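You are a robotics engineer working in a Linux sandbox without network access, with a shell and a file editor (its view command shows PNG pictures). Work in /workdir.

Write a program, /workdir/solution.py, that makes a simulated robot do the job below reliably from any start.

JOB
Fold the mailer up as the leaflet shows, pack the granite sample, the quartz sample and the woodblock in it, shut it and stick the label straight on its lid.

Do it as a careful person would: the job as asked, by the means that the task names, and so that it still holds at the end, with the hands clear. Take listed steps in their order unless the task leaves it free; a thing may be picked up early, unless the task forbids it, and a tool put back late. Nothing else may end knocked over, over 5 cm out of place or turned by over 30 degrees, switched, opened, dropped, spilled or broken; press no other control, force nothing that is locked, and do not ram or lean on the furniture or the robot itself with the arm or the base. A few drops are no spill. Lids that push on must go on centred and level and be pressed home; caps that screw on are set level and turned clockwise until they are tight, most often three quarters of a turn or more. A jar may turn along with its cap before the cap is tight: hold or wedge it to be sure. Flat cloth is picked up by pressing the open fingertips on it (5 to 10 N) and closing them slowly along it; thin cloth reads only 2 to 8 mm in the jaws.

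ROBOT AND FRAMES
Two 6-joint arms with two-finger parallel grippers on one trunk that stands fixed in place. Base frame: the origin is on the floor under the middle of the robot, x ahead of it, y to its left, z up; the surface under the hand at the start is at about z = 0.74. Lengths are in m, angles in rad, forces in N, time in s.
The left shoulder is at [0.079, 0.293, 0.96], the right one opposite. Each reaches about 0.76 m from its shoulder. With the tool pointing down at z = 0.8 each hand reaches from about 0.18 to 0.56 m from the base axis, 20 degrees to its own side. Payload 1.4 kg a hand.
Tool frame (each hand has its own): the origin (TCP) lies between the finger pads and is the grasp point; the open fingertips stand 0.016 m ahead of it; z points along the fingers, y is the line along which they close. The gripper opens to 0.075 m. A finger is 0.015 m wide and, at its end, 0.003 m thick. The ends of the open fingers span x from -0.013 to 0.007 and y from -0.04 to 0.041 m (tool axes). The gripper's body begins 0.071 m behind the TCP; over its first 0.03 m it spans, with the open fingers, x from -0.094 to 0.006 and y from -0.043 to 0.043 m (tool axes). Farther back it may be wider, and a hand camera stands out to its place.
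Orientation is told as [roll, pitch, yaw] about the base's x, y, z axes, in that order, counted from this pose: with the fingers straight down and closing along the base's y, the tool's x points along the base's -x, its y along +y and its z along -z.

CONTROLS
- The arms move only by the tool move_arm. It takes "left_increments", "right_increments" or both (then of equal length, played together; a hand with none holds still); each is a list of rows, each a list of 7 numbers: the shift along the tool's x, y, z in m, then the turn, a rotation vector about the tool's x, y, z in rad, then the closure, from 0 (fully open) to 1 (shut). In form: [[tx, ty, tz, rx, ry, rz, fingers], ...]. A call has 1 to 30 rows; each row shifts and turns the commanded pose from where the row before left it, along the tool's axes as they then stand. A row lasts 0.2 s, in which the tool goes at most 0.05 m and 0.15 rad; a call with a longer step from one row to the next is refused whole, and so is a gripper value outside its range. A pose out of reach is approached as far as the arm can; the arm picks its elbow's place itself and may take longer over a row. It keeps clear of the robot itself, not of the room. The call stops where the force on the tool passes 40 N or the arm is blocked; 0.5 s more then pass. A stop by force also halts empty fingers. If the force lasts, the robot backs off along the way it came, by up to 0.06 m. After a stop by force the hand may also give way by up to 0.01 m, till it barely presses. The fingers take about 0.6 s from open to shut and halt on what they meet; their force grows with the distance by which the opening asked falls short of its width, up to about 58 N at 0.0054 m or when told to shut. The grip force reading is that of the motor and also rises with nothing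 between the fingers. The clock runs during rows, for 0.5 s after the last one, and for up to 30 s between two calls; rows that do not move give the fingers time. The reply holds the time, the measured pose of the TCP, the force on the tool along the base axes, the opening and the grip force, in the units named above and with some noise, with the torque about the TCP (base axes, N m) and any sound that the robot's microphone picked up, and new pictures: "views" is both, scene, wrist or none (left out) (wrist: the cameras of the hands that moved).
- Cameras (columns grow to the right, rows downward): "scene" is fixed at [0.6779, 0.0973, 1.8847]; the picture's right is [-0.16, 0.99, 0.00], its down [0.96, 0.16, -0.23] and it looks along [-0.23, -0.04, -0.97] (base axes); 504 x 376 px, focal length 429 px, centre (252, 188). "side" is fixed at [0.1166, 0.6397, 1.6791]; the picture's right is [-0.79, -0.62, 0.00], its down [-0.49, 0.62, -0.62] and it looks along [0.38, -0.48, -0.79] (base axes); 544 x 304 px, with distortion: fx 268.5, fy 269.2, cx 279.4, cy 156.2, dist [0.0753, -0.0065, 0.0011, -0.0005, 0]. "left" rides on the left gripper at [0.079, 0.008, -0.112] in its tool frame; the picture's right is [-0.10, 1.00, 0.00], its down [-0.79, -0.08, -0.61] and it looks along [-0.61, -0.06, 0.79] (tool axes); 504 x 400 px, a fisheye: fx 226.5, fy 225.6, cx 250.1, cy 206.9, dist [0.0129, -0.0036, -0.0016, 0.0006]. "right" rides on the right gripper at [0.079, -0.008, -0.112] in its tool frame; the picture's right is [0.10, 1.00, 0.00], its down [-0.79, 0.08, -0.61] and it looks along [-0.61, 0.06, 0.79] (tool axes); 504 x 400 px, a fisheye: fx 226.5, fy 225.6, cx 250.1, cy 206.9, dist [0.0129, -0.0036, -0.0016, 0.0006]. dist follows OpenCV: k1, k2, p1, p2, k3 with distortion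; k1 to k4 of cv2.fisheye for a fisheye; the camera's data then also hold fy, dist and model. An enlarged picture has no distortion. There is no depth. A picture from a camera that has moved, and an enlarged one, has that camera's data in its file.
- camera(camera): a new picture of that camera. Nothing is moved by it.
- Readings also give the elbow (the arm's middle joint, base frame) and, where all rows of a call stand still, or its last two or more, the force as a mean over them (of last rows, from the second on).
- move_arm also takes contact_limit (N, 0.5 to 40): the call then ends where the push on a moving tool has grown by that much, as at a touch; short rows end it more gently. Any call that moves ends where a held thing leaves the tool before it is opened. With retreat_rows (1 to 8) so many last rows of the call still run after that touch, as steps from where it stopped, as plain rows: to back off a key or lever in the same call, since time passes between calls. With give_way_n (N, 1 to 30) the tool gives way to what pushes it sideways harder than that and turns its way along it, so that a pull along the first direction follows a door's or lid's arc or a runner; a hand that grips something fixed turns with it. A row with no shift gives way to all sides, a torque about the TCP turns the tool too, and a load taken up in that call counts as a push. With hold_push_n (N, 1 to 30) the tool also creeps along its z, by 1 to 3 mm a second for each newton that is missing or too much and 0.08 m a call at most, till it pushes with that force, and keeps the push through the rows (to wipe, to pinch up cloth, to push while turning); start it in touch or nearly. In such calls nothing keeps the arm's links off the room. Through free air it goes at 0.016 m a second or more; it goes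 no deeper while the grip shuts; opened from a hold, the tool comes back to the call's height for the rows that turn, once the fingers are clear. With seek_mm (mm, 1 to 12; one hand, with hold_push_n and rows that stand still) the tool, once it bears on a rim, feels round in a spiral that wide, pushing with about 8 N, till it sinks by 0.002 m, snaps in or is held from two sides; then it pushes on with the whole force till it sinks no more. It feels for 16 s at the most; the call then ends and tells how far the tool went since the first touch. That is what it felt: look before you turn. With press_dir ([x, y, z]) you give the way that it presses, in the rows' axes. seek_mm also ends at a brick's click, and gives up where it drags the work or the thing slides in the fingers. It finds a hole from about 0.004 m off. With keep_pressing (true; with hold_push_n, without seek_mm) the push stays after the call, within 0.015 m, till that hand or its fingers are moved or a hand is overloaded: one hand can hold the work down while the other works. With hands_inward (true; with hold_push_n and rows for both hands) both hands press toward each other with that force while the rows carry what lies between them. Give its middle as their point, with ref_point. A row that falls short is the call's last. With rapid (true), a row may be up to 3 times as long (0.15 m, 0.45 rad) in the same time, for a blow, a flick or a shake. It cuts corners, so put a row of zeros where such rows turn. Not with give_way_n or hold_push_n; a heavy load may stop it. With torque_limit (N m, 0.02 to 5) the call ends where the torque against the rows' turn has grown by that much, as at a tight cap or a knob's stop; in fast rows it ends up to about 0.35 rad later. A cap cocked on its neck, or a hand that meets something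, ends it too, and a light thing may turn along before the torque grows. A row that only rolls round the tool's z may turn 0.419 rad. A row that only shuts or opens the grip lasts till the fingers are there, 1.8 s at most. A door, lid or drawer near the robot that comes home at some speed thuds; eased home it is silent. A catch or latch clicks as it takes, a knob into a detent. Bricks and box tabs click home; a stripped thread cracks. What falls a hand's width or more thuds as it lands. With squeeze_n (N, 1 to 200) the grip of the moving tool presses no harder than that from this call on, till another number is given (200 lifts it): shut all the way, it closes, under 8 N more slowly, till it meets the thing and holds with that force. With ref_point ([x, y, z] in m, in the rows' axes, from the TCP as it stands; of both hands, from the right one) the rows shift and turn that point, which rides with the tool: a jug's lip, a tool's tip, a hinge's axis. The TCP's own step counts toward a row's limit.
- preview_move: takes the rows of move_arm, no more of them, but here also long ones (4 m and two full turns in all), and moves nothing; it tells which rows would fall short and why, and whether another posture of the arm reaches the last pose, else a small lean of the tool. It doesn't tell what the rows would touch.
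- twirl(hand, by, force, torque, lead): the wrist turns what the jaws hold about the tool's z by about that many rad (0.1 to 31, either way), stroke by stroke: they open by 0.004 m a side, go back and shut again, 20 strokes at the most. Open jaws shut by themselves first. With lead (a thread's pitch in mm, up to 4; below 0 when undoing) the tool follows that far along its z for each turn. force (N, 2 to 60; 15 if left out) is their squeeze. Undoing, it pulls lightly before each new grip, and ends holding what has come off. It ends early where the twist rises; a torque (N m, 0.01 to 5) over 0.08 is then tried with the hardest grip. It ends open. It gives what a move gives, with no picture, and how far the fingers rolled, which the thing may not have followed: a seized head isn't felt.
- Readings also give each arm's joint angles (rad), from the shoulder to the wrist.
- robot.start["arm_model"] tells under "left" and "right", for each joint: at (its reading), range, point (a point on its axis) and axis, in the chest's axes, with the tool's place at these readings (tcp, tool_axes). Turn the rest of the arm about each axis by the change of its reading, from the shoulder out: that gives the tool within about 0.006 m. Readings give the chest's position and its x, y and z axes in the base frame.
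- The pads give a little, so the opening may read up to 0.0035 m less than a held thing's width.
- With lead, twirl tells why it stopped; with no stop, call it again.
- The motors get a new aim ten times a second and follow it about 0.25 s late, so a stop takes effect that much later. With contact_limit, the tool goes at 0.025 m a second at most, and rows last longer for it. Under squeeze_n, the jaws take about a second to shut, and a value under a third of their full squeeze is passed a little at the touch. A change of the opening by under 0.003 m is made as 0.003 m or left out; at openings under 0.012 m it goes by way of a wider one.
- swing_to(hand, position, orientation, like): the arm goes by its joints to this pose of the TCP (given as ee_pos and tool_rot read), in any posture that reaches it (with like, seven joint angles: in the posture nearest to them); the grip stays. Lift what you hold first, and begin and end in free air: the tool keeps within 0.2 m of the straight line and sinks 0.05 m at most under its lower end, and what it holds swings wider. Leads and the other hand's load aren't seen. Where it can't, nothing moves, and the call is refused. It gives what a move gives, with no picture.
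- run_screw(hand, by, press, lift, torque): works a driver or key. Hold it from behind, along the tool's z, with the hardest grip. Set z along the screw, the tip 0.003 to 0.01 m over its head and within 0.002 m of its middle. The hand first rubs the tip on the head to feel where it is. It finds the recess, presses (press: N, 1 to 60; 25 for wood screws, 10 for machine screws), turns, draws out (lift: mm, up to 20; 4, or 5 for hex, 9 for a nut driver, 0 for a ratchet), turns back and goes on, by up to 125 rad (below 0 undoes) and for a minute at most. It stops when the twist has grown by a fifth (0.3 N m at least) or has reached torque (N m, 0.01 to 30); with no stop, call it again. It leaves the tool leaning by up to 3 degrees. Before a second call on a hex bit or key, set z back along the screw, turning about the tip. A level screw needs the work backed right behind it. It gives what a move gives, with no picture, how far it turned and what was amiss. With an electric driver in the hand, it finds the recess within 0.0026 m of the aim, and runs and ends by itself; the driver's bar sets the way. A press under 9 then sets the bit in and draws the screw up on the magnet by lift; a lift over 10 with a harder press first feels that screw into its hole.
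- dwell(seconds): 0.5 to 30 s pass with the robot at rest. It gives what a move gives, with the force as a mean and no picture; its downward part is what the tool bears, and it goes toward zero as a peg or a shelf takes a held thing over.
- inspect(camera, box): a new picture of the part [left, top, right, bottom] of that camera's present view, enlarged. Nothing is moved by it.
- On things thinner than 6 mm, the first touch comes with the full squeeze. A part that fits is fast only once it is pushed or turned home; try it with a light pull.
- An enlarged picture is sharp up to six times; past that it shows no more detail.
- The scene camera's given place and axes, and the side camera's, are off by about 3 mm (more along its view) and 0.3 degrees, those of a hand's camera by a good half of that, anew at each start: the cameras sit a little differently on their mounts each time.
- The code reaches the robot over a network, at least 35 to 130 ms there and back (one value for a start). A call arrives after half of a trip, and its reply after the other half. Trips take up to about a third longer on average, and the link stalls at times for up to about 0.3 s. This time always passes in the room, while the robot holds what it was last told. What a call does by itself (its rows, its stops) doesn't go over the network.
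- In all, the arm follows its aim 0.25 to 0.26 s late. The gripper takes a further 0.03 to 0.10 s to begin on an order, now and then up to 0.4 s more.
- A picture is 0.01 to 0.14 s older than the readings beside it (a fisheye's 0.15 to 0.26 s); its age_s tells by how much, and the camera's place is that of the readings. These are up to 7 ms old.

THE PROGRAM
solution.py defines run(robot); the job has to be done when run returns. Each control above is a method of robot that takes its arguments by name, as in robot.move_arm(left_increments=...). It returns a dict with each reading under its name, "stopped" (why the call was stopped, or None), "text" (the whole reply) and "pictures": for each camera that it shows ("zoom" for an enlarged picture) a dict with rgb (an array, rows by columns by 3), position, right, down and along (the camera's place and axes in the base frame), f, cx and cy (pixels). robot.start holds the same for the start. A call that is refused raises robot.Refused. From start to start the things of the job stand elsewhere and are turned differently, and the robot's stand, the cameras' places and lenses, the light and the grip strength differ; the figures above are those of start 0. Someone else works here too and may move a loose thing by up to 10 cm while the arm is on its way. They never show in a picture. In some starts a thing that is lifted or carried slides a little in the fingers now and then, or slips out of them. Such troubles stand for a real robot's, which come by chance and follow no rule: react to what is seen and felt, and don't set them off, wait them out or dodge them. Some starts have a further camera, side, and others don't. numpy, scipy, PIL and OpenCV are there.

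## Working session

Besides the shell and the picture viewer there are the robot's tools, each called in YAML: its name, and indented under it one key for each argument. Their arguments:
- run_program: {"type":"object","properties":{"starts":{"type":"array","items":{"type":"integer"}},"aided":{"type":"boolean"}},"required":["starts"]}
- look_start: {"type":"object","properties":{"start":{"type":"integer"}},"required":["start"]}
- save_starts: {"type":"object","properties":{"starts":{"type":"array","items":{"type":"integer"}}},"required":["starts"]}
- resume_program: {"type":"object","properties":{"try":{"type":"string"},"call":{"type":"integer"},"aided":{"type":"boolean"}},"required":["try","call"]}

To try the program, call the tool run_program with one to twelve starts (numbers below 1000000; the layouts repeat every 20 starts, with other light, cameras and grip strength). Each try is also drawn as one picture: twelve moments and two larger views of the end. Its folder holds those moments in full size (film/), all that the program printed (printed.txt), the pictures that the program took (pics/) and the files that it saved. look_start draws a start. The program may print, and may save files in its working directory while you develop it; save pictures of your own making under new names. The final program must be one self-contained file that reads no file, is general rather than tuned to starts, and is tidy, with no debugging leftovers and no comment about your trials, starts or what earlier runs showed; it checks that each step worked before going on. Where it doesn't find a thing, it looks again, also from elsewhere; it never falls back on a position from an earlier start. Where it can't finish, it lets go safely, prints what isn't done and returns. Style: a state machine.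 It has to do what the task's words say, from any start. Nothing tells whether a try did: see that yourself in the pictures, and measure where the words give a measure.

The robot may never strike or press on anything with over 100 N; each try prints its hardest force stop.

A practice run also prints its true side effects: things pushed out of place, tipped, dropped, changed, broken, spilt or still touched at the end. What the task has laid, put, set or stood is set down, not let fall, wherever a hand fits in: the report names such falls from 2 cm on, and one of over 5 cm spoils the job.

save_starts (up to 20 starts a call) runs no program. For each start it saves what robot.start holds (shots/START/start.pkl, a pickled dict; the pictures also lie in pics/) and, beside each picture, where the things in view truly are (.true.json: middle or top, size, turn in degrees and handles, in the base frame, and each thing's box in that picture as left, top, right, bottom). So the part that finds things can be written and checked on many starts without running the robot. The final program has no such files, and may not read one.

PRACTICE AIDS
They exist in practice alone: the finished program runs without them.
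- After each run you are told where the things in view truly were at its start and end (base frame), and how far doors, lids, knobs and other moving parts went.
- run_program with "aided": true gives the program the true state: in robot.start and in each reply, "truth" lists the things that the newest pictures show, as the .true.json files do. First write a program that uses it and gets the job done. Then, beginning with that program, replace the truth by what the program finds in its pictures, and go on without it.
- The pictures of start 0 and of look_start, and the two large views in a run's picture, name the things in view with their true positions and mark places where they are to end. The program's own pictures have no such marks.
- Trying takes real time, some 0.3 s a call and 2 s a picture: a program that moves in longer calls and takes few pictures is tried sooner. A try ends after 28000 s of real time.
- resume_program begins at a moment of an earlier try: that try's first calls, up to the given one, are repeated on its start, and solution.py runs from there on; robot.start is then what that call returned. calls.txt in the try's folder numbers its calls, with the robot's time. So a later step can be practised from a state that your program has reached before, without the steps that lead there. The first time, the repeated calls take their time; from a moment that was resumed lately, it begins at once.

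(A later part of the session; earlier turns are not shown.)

```bash
cd /workdir && cat dev.py src/k_label.py; cat tools/ed.py; cat /tmp/sh.py; cat /tmp/rl.py
```

```text
import base64, zlib, pickle, time, traceback
np.set_printoptions(precision=1, suppress=True, linewidth=200)
LOG = open("log.txt", "w"); TRACE = open("trace.pkl", "wb")
def log(*a): print(*a, file=LOG, flush=True)
SHORT = {"front": "front wall", "back": "back wall", "lid": "lid", "tuck": "tuck flap"}
for _s in SIDE:
    SHORT.update({_s + " front ear": _s + " front ear", _s + " back ear": _s + " back ear", _s + " outer": _s + " outer wall",
                  _s + " top": _s + " wall top", _s + " inner": _s + " inner wall", _s + " wing": _s + " lid wing"})
LAYOUTS = [(0.404, 0.047), (0.349, 0.118), (0.415, 0.061), (0.454, -0.037), (0.474, -0.094), (0.36, 0.131), (0.49, -0.028), (0.469, 0.162), (0.34, 0.088), (0.451, 0.098), (0.453, 0.157), (0.448, 0.02), (0.426, 0.05), (0.451, 0.333), (0.472, 0.073), (0.497, 0.134), (0.352, 0.002), (0.449, 0.017), (0.455, 0.194), (0.417, 0.177)]
def abbr(n): return "".join(w[0] for w in n.split()) if " " in n else n[:4]


class Tap:
    """Counts calls and keeps the truth."""
    def __init__(s, robot, n=0):
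        s.r, s.n, s.start, s.Refused, s.truth, s.t = robot, n, robot.start, robot.Refused, {}, robot.start.get("t", 0)
        s.keep(robot.start); s.job = None
        if "left" not in (s.start.get("pictures") or {}):
            dummy = dict(rgb=np.zeros((4, 4, 3), np.uint8), position=[0, 0, 0], right=[1, 0, 0], down=[0, 1, 0], along=[0, 0, 1], f=1, cx=1, cy=1)
            s.start = {**s.start, "pictures": {"left": dummy, "right": dummy}}
    def keep(s, r):
        if r.get("truth"): s.truth = {e["name"]: e for e in r["truth"]}
        s.t = r.get("t", s.t)
    def __getattr__(s, name):
        def call(**k):
            s.n += 1
            r = getattr(s.r, name)(**k); s.keep(r)
            rec = {q: v for q, v in r.items() if q not in ("pictures",)}
            rec.update(n=s.n, call=name, opts={q: v for q, v in k.items() if "incr" not in q}, cams=list(r.get("pictures") or []))
            j = s.job
            if j and j.mailer: rec.update(mailer=(j.mailer.p, j.mailer.R, dict(j.mailer.angles)), hand=j.hand, scene_error=j.rig.scene_error,
                arms={h: dict(offsets=a.offsets, mount=a.mount, shift=a.shift, camera=a.camera, q=a.true_angles - a.offsets, aim=a.aim) for h, a in j.arms.items()})
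            pickle.dump(rec, TRACE); TRACE.flush()
            if name not in ("camera", "inspect"):
                for l in r["text"].split("\n"):
                    if not l.startswith(("t:", "left_", "right_", "chest")) and "joints allow" not in l and "stops so far" not in l and l.strip(): log("   TEXT #%d" % s.n, l[:200])
            return r
        return call


class Dev(Job):
    now = None
    def __init__(s, robot):
        s.tap = Tap(robot); super().__init__(s.tap); s.tap.job = s
    def true_angles(s):
        return {n: s.tap.truth["mailer " + t]["now"] for n, t in SHORT.items() if "mailer " + t in s.tap.truth}
    def true_pose(s):
        m = s.tap.truth.get("mailer")
        if not m or s.mailer is None: return ""
        return "pose err %s %.1f tilt %s" % ((s.mailer.at(0, 0, 1.5) - m["centre"]) @ s.mailer.R * 1000, math.degrees(wrap(s.mailer.yaw - math.radians(m["yaw"]))), m.get("tilt"))
    def hands(s, only_helper=False):
        out = ""
        for h in (s.hand, OTHER[s.hand]):
            a = s.arms[h]
            if (h == s.hand and not only_helper) or np.any(a.aim["push"]):
                out += " %s %s d%s F%s w%.1f/%.0f" % (h[0], np.round(s.aim_of(h)).astype(int), np.round(s.place_of(h) - s.aim_of(h)).astype(int), np.round(a.push @ s.mailer.R * (-SIDE[s.hand], 1, 1)).astype(int), a.width * 1000, a.reading.get(h + '_finger_force', 0))
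        return out
    def note(s, tag, cams=None):
        if "dry" in s.tap.start: return
        if tag in ("hold", "slid"): return log(tag + s.hands(True))
        if s.now not in VERBOSE and tag != "failed": return log("%s #%d t%.0f" % (tag, s.tap.n, s.tap.t) + s.hands())
        angles, pose, first = {}, "", s.tap.n + 1
        for c in cams or (s.hand,):
            if c in SIDE: s.tap.camera(camera=c)
            elif c in s.cams or c == "label":
                p, size = (s.arms["right"].tip, 0.08) if c == "label" else (s.mailer.at(0, 20, 40), 0.2) if s.mailer.angles["lid"] < 80 else (s.mailer.at(10, 0, 66), 0.09)
                if c == "label": c = "side" if "side" in s.cams else "scene"
                pic = Picture(s.cams[c]); u, v = pic.project(p); k = size * pic.f[0] / np.linalg.norm(p - pic.position); H, W = pic.rgb.shape[:2]
                s.tap.inspect(camera=c, box=[int(max(0, u - k * W / H)), int(max(0, v - k)), int(min(W, u + k * W / H)), int(min(H, v + k))])
            angles.update(s.true_angles()); pose = s.true_pose() or pose
            e = s.tap.truth.get("label")
            if e and hasattr(s, "spin"): angles = {}; pose = "label %s yaw %.1f tilt %s size %s" % ((e["centre"] - s.mailer.p) @ s.mailer.R * 1000, e["yaw"] - math.degrees(s.mailer.yaw), e["tilt"], e["size"])
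        log("%s #%d t%.0f" % (tag, first, s.tap.t) + s.hands(), "|", " ".join("%s=%.0f" % (abbr(n), a) for n, a in angles.items() if abs(a) > 1 or abs(s.mailer.angles[n]) > 1), "|", pose)
    def observe(s, hand=None, expect=None):
        if "dry" in s.tap.start:
            s.mailer = s.mailer.folded({n: float(np.ravel(a)[0]) for n, a in (expect or {}).items()}); return 200
        n = super().observe(hand, expect); t = s.true_angles()
        log("  look #%d %s n=%d" % (s.tap.n, hand, n), " ".join("%s %.0f/%s" % (abbr(m), s.mailer.angles[m], "%.0f" % t[m] if m in t else "?") for m in NAMES[1:] if m in (expect or {}) or abs(t.get(m, s.mailer.angles[m]) - s.mailer.angles[m]) > 3), s.true_pose())
        if CHEAT: s.mailer = s.mailer.folded(t)
        return n
    def true_blocks(s):
        return [np.r_[e["centre"][:2], math.radians(e["yaw"] + 90)] for n, e in s.tap.truth.items() if n.endswith("sample") or n == "woodblock"]
    def take_stock(s):
        super().take_stock(); tb = s.true_blocks(); e = s.tap.truth.get("label")
        err = lambda b, t: "%.0f,%.0f,%.0f" % (*(b[:2] - t[:2]) * 1000, (math.degrees(b[2] - t[2]) + 90) % 180 - 90)
        log("  stock #%d" % s.tap.n, [("%.3f,%.3f" % tuple(b[:2]), err(b, min(tb, key=lambda t: np.linalg.norm(t[:2] - b[:2]))) if tb else "") for b in s.blocks],
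            e and err(s.label, np.r_[e["centre"][:2], math.radians(e["yaw"] + 90)]), s.true_pose())
    def drag(s, b, g):
        log("  drag %.3f,%.3f -> %.3f,%.3f" % (*b[:2], *g[:2])); super().drag(b, g)
    def stroke(s, g, *a):
        m = s.mailer; super().stroke(g, *a)
        log("  stroke (%.3f %.3f %.0f) -> (%.3f %.3f %.0f) miss %s %.1f" % (*m.p[:2], math.degrees(m.yaw), *g.p[:2], math.degrees(g.yaw), (s.mailer.p - g.p)[:2] * 1000, math.degrees(wrap(s.mailer.yaw - g.yaw))))
    def save(s, state):
        keep = pack_up({k: v for k, v in s.__dict__.items() if k not in ("tap", "rig", "arms", "cams", "zone")})
        arms = {h: {k: v for k, v in a.__dict__.items()} for h, a in s.arms.items()}
        for a in arms.values(): a["reading"] = {k: v for k, v in a["reading"].items() if k not in ("pictures", "text", "truth")}
        cams = {c: {k: v for k, v in d.items() if k != "rgb"} | {"shape": np.shape(d["rgb"])} for c, d in s.cams.items()}
        open("state_%03d_%s.pkl" % (s.tap.n, state), "wb").write(zlib.compress(pickle.dumps(dict(state=state, n=s.tap.n, t=s.tap.t, keep=keep, arms=arms, cams=cams, scene_error=s.rig.scene_error))))
    def restore(s, d):
        s.__dict__.update(unpack(d["keep"])); s.tap.n = d["n"]; s.rig.scene_error = d["scene_error"]
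        for h, a in d["arms"].items(): s.arms[h].__dict__.update(a)
        s.cams = {c: {**v, "rgb": np.zeros(v["shape"], np.uint8) + 50} for c, v in d["cams"].items()}
        s.rig.scene = View(s.cams["scene"]); return d["state"] if d["state"] and not START else START


def pack_up(x):
    if type(x).__name__ in ("Box", "Ground", "Mailer"): return {"__class": type(x).__name__, **pack_up(x.__dict__)}
    if isinstance(x, dict): return {k: pack_up(v) for k, v in x.items()}
    if isinstance(x, list): return [pack_up(v) for v in x]
    return x.astype(np.float16) if isinstance(x, np.ndarray) and x.size > 1e4 and x.dtype == np.float32 else x
def unpack(x):
    if isinstance(x, dict) and "__class" in x:
        o = object.__new__(globals()[x["__class"]]); o.__dict__.update({k: unpack(v) for k, v in x.items() if k != "__class"}); return o
    if isinstance(x, dict): return {k: unpack(v) for k, v in x.items()}
    if isinstance(x, list): return [unpack(v) for v in x]
    return x.astype(np.float32) if isinstance(x, np.ndarray) and x.dtype == np.float16 else x


VERBOSE = ("first_side", "second_side", "shut", "lay_label", "rub", "check")
LIMIT = dict(first_side=800, back_wall=800, second_side=900, shut=1150)


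def dev_step(s, state):
    if state == STOP: return None
    s.visits = getattr(s, "visits", 0) + 1; s.now = state
    if s.visits > 60 or s.tap.t > LIMIT.get(state, 1300): return None
    log("== %s #%d t%.0f" % (state, s.tap.n, s.tap.t))
    try: state = Job.step(s, state)
    except Trouble as e:
        log("TROUBLE %s" % e); s.note("failed", ("left", "right", "side"))
        if not RETRY: return None
        raise
    s.tap.dwell(seconds=0.5); s.save(state); return state
Dev.step = dev_step


def run(robot):
    job = Dev(robot); state = "survey"
    if "scene" in (robot.start.get("pictures") or {}) and robot.start.get("t", 0) == 0:
        m = job.tap.truth.get("mailer"); job.layout = m and int(np.argmin(np.linalg.norm(np.array(LAYOUTS) - m["centre"][:2], axis=1)))
        job.cams = {c: d for c, d in robot.start["pictures"].items() if c in ("scene", "side")}
    else:
        saved = [pickle.loads(zlib.decompress(base64.b64decode(b))) for b in SAVED]
        key = lambda r: np.r_[r["left_ee_pos"], r["right_ee_pos"]]
        state = job.restore(min(saved, key=lambda d: np.linalg.norm(key(d["arms"]["left"]["reading"]) - key(robot.start)) if "left_ee_pos" in robot.start else 0))
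    try: job.run(state)
    except Exception as e:
        log(traceback.format_exc()); print("CRASH", e)


LABEL_BERTH = 22
PINCHED = 14


def pincers(heading, pitch, spin):
    """The tool pointing so many degrees below level, jaws one above the other, and turned by `spin` in their plane."""
    return tool(heading, 90 - pitch) @ rot(EZ, -math.pi / 2) @ rot(EY, math.radians(spin))


class Labelling(Closing):
    """The states that take the label and stick it on."""

    def label_grip(self, label):
        """The pitch at the feeder, the spin and the pitch over the lid that leave the arm most room."""
        arm, ahead = self.arms["right"], ahead_of(label)
        edge = np.r_[label[:2], LABEL_LEVEL] - 0.04 * ahead
        boxes = [Box((0.6, 0, 0), (1, 2, 0.2), TABLE - 0.2), feeder_boxes(label + 0.012 * ahead)[0]]

        def room(places, heading, spin):
            return max((min(0.02, *(arm.leeway(dict(at=at, tool=pincers(heading, pitch, spin), pad=1, gap=0.02), boxes)
                                    for at in places)) - 2e-4 * pitch, pitch) for pitch in range(25, 61, 5))

        options = []
        for spin in range(-30, 31, 10):
            taking = room([edge + 0.014 * (ahead - EZ), edge - 0.012 * (ahead + EZ), edge + 0.05 * EZ], math.degrees(label[2]), spin)
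            laying = room([self.mailer.at(LABEL_BERTH, v, z) for v, z in ((-10, 115), (-25, 68), (-55, 72))],
                          math.degrees(self.mailer.yaw) + 90, spin)
            options.append((min(taking[0], laying[0]) + 0.3 * (taking[0] + laying[0]) - 1e-4 * abs(spin), taking[1], spin, laying[1]))
        return max(options)[1:]

    def take_label(self):
        self.hand = "right"
        self.take_stock()
        arm, label = self.arms["right"], fit_label(self.look_over(np.r_[self.label[:2], LABEL_LEVEL], 0.11)[1], self.label)[0]
        pitch, self.spin, self.pitch = self.label_grip(label)
        ahead = ahead_of(label)
        edge = np.r_[label[:2], LABEL_LEVEL] - 0.04 * ahead
        below = PINCHED * math.tan(math.radians(pitch)) + 2
        pose = pincers(math.degrees(label[2]), pitch, self.spin)

        def place(depth, height):
            return edge + (depth * ahead + height * EZ) * MM

        gap = min((below + 12) / cos_sin(pitch)[0], 70)
        self.rig.go({"right": [dict(at=place(-30, 50), tool=pose, gap=gap * MM, pad=1)]}, rest=2)
        seen, clearness = fit_label(self.rig.look("right"), label)
        self.note("label seen %s %.2f" % ((seen - label) * (1000, 1000, 57.3), clearness), ("label",))
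        if clearness < 0.3 or np.linalg.norm(seen[:2] - label[:2]) > 0.015:
            raise Trouble("the label is no longer where it was")
        self.rig.go({"right": [dict(at=place(-12, 30)), dict(at=place(-12, -below), pace=0.012)]}, rest=2)
        self.note("before %s %s %s" % (pitch, self.spin, self.pitch), ("right", "label"))
        edge -= arm.tip - arm.aim["at"]
        self.rig.go({"right": [dict(at=place(PINCHED, -below), pace=0.005)]}, rest=2)
        self.note("under", ("right", "label"))
        self.rig.go({"right": [dict(at=place(PINCHED - 1, 0), gap=0.0, rows=8)]}, rest=3, squeeze_n=200)
        self.note("pinched", ("right", "label"))
        self.rig.go({"right": [dict(at=place(PINCHED + 2, 20), pace=0.005)]}, rest=1)
        self.note("peeling", ("right", "label"))
        self.rig.go({"right": [dict(at=place(PINCHED + 14, 50), pace=0.006), dict(at=place(PINCHED + 14, 85), pace=0.01)]}, rest=2)
        self.note("peeled %.2f" % (arm.width * 1000), ("right", "label"))
        self.label = label
        return "lay_label"

    def sight_label(self, v, z):
        """The label as the scene camera finds it on or over the lid: u, v and turn in the mailer's frame, and how clearly."""
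        expected = self.mailer.at(LABEL_BERTH, v, z)
        heading = self.mailer.yaw + math.pi / 2
        seen, clearness = fit_label(self.rig.overview(expected, 0.13), np.r_[expected[:2], heading], expected[2])
        place = *((seen - self.mailer.p)[:2] @ self.mailer.R[:2, :2] / MM), math.degrees(seen[2] - heading)
        self.note("label sighted %s %.2f" % (np.array(place), clearness), ("scene",))
        return (*place, clearness)

    def label_left_behind(self):
        """How clearly a label shows on the feeder."""
        return fit_label(self.rig.overview(np.r_[self.label[:2], LABEL_LEVEL], 0.11), self.label)[1]

    def lay_label(self):
        self.hand = "right"
        free, pose = 80 - PINCHED, pincers(0, self.pitch, self.spin)

        def tips(angle, above=0.0):
            c, s = cos_sin(angle)
            return np.array([LABEL_BERTH, 42 - free * c, 66 + free * s + above])

        self.work([dict(at=tips(self.pitch, 50), tool=pose, pace=15), dict(at=tips(self.pitch, 15), pace=10)], rest=2)
        self.observe("right")
        carried, behind = self.sight_label(*(tips(self.pitch, 15)[1:] + (42, 81)) / 2)[3], self.label_left_behind()
        self.note("left behind %.2f" % behind)
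        if carried < 0.3 and behind > 0.65:
            raise Trouble("the label has stayed on the feeder")
        miss = self.place_of("right") - self.aim_of("right")
        self.work([dict(at=tips(self.pitch, 0) - miss, pace=4), dict(at=tips(self.pitch - 12) - miss, pace=4)], rest=2)
        self.note("touched", ("right", "side"))
        self.work([dict(at=tips(a) - miss) for a in sweep(self.pitch - 12, 5, 3)], rest=2)
        self.note("laid", ("right", "side", "scene"))
        self.work(helper=[dict(at=(-40, 25, 130), tool=(-78, 31, -18), gap=0, pad=0)])
        self.press_on("left", (LABEL_BERTH, 24, 68), 6, (-78, 31, -18))
        self.note("held", ("right", "left", "side"))
        self.work([dict(gap=8, rows=3)], rest=1)
        self.note("opened", ("right", "side"))
        self.work([dict(at=tips(5) - miss + (0, -30, 0), pace=4)], rest=1)
        self.note("withdrawn", ("right", "side"))
        self.work([dict(at=(90, -60, 130))], self.lift_off("left", 100), rest=1)
        return "rub"

    def rub(self):
        """The label is rubbed down in three strokes, from the end that already sticks."""
        self.hand, pose = "right", (20, 38, 0)
        self.work([dict(at=(70, -10, 120), tool=pose, gap=0, pad=0)], [dict(at=(-72, 0, 100), tool=(-30, 30, -25))])
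        self.press_on("left", (-72, 0, 67), 16, (-30, 30, -25))
        for u in LABEL_BERTH + np.array([0, 19, -17]):
            self.press_on("right", (u, 42, 69), 3, pose)
            u, v, z = self.aim_of("right")
            self.work([dict(push=(0, -1.5, -3)), dict(at=(u, v - 97, z - 1), pace=7)], [dict(push=(0, 2.5, -16))], rest=1)
            self.note("rubbed")
            self.work(self.lift_off("right", 88), [dict(push=(0, 0, -16))])
        self.park(*SIDE)
        return "check"

    def check(self):
        self.observe()
        u, v, turn, clearness = self.sight_label(0, 66)
        self.note("end", ("side", "scene"))
        if clearness < 0.5 or abs(turn) > 8 or math.hypot(u - LABEL_BERTH, v) > 18:
            raise Trouble("the label does not sit straight in its place")
def sub(f,a,b):
    f='/workdir/src/'+f if '/' not in f else f
    s=open(f).read(); assert s.count(a)==1,(f,a,s.count(a)); open(f,'w').write(s.replace(a,b))
def between(f,a,b,new):
    f='/workdir/src/'+f if '/' not in f else f
    s=open(f).read(); assert s.count(a)==1,(f,a,s.count(a)); i=s.index(a); j=s.index(b,i+1) if b else len(s); open(f,'w').write(s[:i]+new+s[j:])
import sys
sys.argv=['x']
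exec(open('/workdir/tools/dry.py').read().split("if __name__==")[0])
LIM.update({'m':6,'h':45,'b':25,'c':20}); STRIDE=1
ow,ot=Dry.on_wedge,Dry.on_tuck
def on_wedge(s,lid,*a,**k):
    s.mailer=s.mailer.folded({'lid':lid,'tuck':116}); return ow(s,lid,*a,**k)
def on_tuck(s,lid,tuck,*a,**k):
    s.mailer=s.mailer.folded({'lid':lid,'tuck':tuck}); return ot(s,lid,tuck,*a,**k)
Dry.on_wedge,Dry.on_tuck=on_wedge,on_tuck; Dry.require_shut=lambda s: None
oe=Arm.eased
def eased(s,aim):
    r=oe(s,aim); t=np.degrees(np.linalg.norm(rotvec(aim['tool'].T@r['tool'])))
    if t>0.5: print('eased %.0f'%t,end=' ')
    return r
Arm.eased=eased
for x,y,a,T in [(0.395,0.06,-90,True),(0.415,0.10,-86,False),(0.385,-0.02,-93,False),(0.42,0.03,-84,False),(0.38,0.10,-96,False)]:
    TOUCH=T
    job=setup(14);job.plan();print('--',x,y,a)
    ang=dict.fromkeys(NAMES[1:],89.5);ang.update({'lid':-4,'tuck':58,'left wing':94,'right wing':94})
    job.mailer=Mailer.lying(x,y,math.radians(a),ang);job.hand='right'
    job.steady()
    try: job.shut()
    except Trouble as e: print('TROUBLE',e)
import sys
sys.argv=['x']
exec(open('/workdir/tools/dry.py').read().split("if __name__==")[0])
LIM.update({'m':5,'h':20,'b':20,'c':20}); STRIDE=1
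oe=Arm.eased
def eased(s,aim):
    r=oe(s,aim); t=np.degrees(np.linalg.norm(rotvec(aim['tool'].T@r['tool'])))
    if t>0.5: print('eased %s %.0f'%(s.hand[0],t),end=' ')
    return r
Arm.eased=eased
for x,y,a,T in [(0.395,0.05,-90,False),(0.395,0.09,-90,False),(0.40,0.07,-86,False),(0.39,0.07,-94,False)]:
    TOUCH=T
    job=setup(14);job.plan();print('--',x,y,a)
    ang=dict.fromkeys(NAMES[1:],0.0);ang.update({'front':86,**{f'{h} {p}':v for h in SIDE for p,v in (('front ear',84),('back ear',84),('outer',42),('top',33))}})
    job.mailer=Mailer.lying(x,y,math.radians(a),ang);job.hand='right'
    try: job.back_wall(); job.first_side(); job.second_side()
    except Trouble as e: print('TROUBLE',e)
```

```bash
cd /workdir && ls runs | tail -15 && for d in runs/065*; do echo $d; grep -A14 "== back_wall" $d/log.txt | grep -E "^(gripped|pressed)" | cut -c1-110; done
```

```text
064_start132
064_start133
064_start139
065_start141
065_start143
065_start145
065_start146
065_start150
065_start151
065_start152
065_start154
065_start155
065_start156
065_start157
065_start158
runs/065_start141
gripped 2 #179 t375 r [104 105  41] d[0 4 0] F[ 0 -1  0] w2.3/19 l [ 45 -15   4] d[-3 -2  1] F[  2   1 -25] w0
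pressed #185 t386 r [101  17  41] d[ 2 -2  3] F[ -1   3 -15] w2.3/20 l [ 45 -15   4] d[-3 -2  0] F[  3   2 -26
gripped 2 #392 t797 r [108  66  60] d[ 1 -3 -5] F[0 0 0] w2.7/6 l [ 45 -15   4] d[-4 -3  0] F[  2   1 -25] w0.
gripped 7 #393 t799 r [108  66  60] d[ 1 -2 -5] F[0 0 0] w2.7/6 l [ 45 -15   4] d[-4 -3  0] F[  2   1 -24] w0.
gripped 12 #394 t801 r [108  66  60] d[ 1 -3 -5] F[0 0 0] w2.7/10 l [ 45 -15   4] d[-4 -3  0] F[  2   1 -24] w
pressed #401 t811 r [101  17  41] d[-1  1 -2] F[  0  -1 -11] w1.9/53 l [ 45 -15   4] d[-4 -3 -1] F[  2   1 -25
runs/065_start143
gripped 2 #167 t358 r [104 105  41] d[0 2 0] F[0 1 0] w2.7/6 l [ 45 -15   4] d[ 2 -4  1] F[  1   0 -22] w0.0/3
gripped 7 #168 t360 r [104 105  41] d[0 2 0] F[ 0  1 -1] w2.7/6 l [ 45 -15   4] d[ 2 -4  1] F[  1   1 -22] w0.
gripped 12 #169 t362 r [104 105  41] d[0 2 0] F[0 1 0] w2.7/11 l [ 45 -15   4] d[ 2 -4  1] F[  1   0 -22] w0.0
pressed #175 t373 r [101  17  41] d[ 0 -3 -1] F[  0   2 -13] w2.0/56 l [ 45 -15   4] d[ 2 -3  0] F[  1   1 -22
runs/065_start145
gripped 2 #199 t432 r [104 105  41] d[1 1 0] F[0 1 0] w2.8/5 l [ 45 -15   4] d[-1 -4  4] F[  1   1 -24] w0.0/3
gripped 7 #200 t434 r [104 105  41] d[1 1 0] F[0 1 0] w2.8/5 l [ 45 -15   4] d[-1 -4  4] F[  1   1 -24] w0.0/3
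gripped 12 #201 t436 r [104 105  41] d[1 1 0] F[0 2 0] w2.7/9 l [ 45 -15   4] d[-1 -4  4] F[  1   1 -24] w0.0/
pressed #207 t448 r [101  17  41] d[ 2 -3  1] F[ -1   1 -13] w2.0/51 l [ 45 -15   4] d[ 0 -5  4] F[  2   1 -24
gripped 2 #262 t557 r [103  25  49] d[ 0 -1 -3] F[0 0 0] w2.8/6 l [ 45 -15   4] d[ 2 -2  4] F[  2   2 -25] w0.
gripped 7 #263 t559 r [103  25  49] d[ 0 -1 -3] F[ 1 -1  0] w2.8/6 l [ 45 -15   4] d[ 2 -2  4] F[  2   2 -25] 
gripped 12 #264 t561 r [103  25  49] d[ 0 -1 -3] F[1 0 0] w2.7/10 l [ 45 -15   4] d[ 2 -2  4] F[  1   2 -25] w
pressed #267 t566 r [101  17  41] d[-2  1  0] F[  0   0 -10] w2.1/51 l [ 45 -15   4] d[ 3 -3  5] F[  2   2 -25
runs/065_start146
gripped 2 #278 t541 r [104 105  41] d[ 0  2 -2] F[0 0 0] w2.9/6 l [ 45 -15   4] d[ 1 -2  1] F[  1   1 -23] w0.
gripped 7 #279 t543 r [104 105  41] d[ 1  2 -2] F[0 1 0] w2.9/6 l [ 45 -15   4] d[ 1 -2  1] F[  1   1 -23] w0.
gripped 12 #280 t545 r [104 105  41] d[ 1  2 -2] F[0 1 0] w2.6/10 l [ 45 -15   4] d[ 1 -2  1] F[  1   1 -23] w
pressed #286 t556 r [101  17  41] d[ 0 -1 -2] F[ -1   0 -13] w2.0/56 l [ 45 -15   4] d[ 2 -3  1] F[  1   1 -23
runs/065_start150
gripped 2 #269 t534 r [104 105  41] d[ 0  3 -1] F[0 0 0] w2.9/6 l [ 45 -15   4] d[-3 -3  3] F[  1   1 -24] w0.
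gripped 7 #270 t536 r [104 105  41] d[ 0  3 -1] F[ 0 -1  0] w2.9/6 l [ 45 -15   4] d[-3 -2  3] F[  1   1 -24] 
gripped 12 #271 t538 r [104 105  41] d[ 0  3 -1] F[ 0 -1 -1] w2.6/10 l [ 45 -15   4] d[-3 -2  3] F[  1   1 -24
pressed #277 t549 r [101  17  41] d[-1 -3 -3] F[  0   0 -10] w1.9/53 l [ 45 -15   4] d[-2 -3  3] F[  2   2 -24
runs/065_start151
gripped 2 #203 t414 r [104 105  41] d[0 5 0] F[0 0 0] w2.3/20 l [ 45 -15   4] d[-1 -2  3] F[  1   1 -24] w0.0/
pressed #209 t425 r [101  17  41] d[-1  1  2] F[ -1   1 -12] w2.3/21 l [ 45 -15   4] d[ 0 -3  2] F[  2   2 -25
runs/065_start152
gripped 2 #199 t416 r [104 105  41] d[0 3 0] F[0 0 0] w2.6/5 l [ 45 -15   4] d[ 1 -3  0] F[ -1   0 -19] w0.0/3
gripped 7 #200 t418 r [104 105  41] d[0 3 0] F[ 0 -1  0] w2.6/5 l [ 45 -15   4] d[ 1 -4 -1] F[ -1   0 -19] w0.
gripped 12 #201 t420 r [104 105  41] d[0 3 0] F[ 0 -1 -1] w2.6/9 l [ 45 -15   4] d[ 1 -4 -1] F[ -1   0 -19] w0
pressed #207 t431 r [101  17  41] d[-1 -3  1] F[ -1   2 -12] w2.1/50 l [ 45 -15   4] d[ 1 -4 -1] F[  0   1 -20
runs/065_start154
gripped 2 #225 t458 r [104 105  41] d[-1  2  0] F[0 0 0] w2.6/7 l [ 45 -15   4] d[-2 -2  1] F[  1   1 -23] w0.
gripped 7 #226 t460 r [104 105  41] d[-1  2  0] F[ 0  0 -1] w2.6/7 l [ 45 -15   4] d[-2 -2  1] F[  1   1 -24] 
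gripped 12 #227 t462 r [104 105  41] d[-1  2  0] F[ 0  0 -1] w2.3/14 l [ 45 -15   4] d[-2 -2  1] F[  1   1 -23
pressed #233 t474 r [101  17  41] d[-2 -3  0] F[  0   2 -13] w2.0/57 l [ 45 -15   4] d[-2 -2  1] F[  1   1 -24
runs/065_start155
gripped 2 #201 t416 r [104 105  41] d[ 1  1 -1] F[0 0 0] w2.8/6 l [ 45 -15   4] d[ 0 -5 -1] F[  2   2 -25] w0.
gripped 7 #202 t418 r [104 105  41] d[ 1  1 -1] F[0 0 0] w2.8/6 l [ 45 -15   4] d[ 0 -4 -1] F[  2   2 -25] w0.
gripped 12 #203 t420 r [104 105  41] d[ 1  1 -2] F[-1  1  0] w2.8/10 l [ 45 -15   4] d[ 0 -5 -1] F[  2   2 -25
pressed #209 t431 r [101  17  41] d[-1 -2 -2] F[  0   0 -11] w2.0/57 l [ 45 -15   4] d[ 1 -4  0] F[  1   1 -23
runs/065_start156
gripped 2 #230 t473 r [104 105  41] d[0 0 0] F[0 0 0] w2.9/6 l [ 45 -15   4] d[-1 -2  0] F[  1   1 -22] w0.0/4
gripped 7 #231 t475 r [104 105  41] d[ 0  0 -1] F[ 0  0 -1] w2.9/7 l [ 45 -15   4] d[-1 -2  0] F[  1   1 -22] 
gripped 12 #232 t477 r [104 105  41] d[ 0  1 -1] F[-1  2  0] w2.9/11 l [ 45 -15   4] d[-1 -2  0] F[  0   1 -22
pressed #238 t489 r [101  17  41] d[ 1 -2 -1] F[  0   0 -12] w2.2/57 l [ 45 -15   4] d[-1 -2  0] F[  2   1 -24
runs/065_start157
gripped 2 #208 t433 r [104 105  41] d[-1  2 -1] F[0 0 0] w2.8/6 l [ 45 -15   4] d[-1 -5  1] F[  2   1 -25] w0.
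gripped 7 #209 t435 r [104 105  41] d[-1  2 -1] F[0 0 0] w2.8/7 l [ 45 -15   4] d[-1 -4  0] F[  2   1 -25] w0.
gripped 12 #210 t437 r [104 105  41] d[-1  2 -1] F[0 0 0] w2.4/11 l [ 45 -15   4] d[-1 -5  0] F[  2   2 -25] w
pressed #216 t448 r [101  17  41] d[-2 -3 -2] F[ -1   1 -12] w1.8/59 l [ 45 -15   4] d[ 0 -5  1] F[  3   2 -25
runs/065_start158
gripped 2 #196 t417 r [104 105  41] d[1 3 2] F[0 0 0] w2.2/23 l [ 45 -15   4] d[-2 -3  3] F[  2   1 -25] w0.0/
pressed #202 t428 r [101  17  41] d[-2 -4  1] F[ -1   2 -11] w2.2/24 l [ 45 -15   4] d[-2 -5  2] F[  2   2 -25
```

```bash
cd /workdir; cat tools/build.py
```

```text
"""build.py [stop=STATE] [cheat=0] [state pkl files...] -> solution.py (dev build)"""
import sys,glob,base64,os
opt=dict(a.split('=',1) for a in sys.argv[1:] if '=' in a)
src=''.join(open(f).read() for f in sorted(glob.glob('/workdir/src/[a-y]_*.py')))
saved=[base64.b64encode(open(a,'rb').read()).decode() for a in sys.argv[1:] if '=' not in a]
src+='\n\nSTART=%r\nSTOP=%r\nCHEAT=%s\nRETRY=%s\nSAVED=%r\n'%(opt.get('start'),opt.get('stop','-'),opt.get('cheat','0'),opt.get('retry','1'),saved)+open('/workdir/dev.py').read()
if os.path.exists('/workdir/over.py'): src+='\n'+open('/workdir/over.py').read()
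open('/workdir/solution.py','w').write(src)
```

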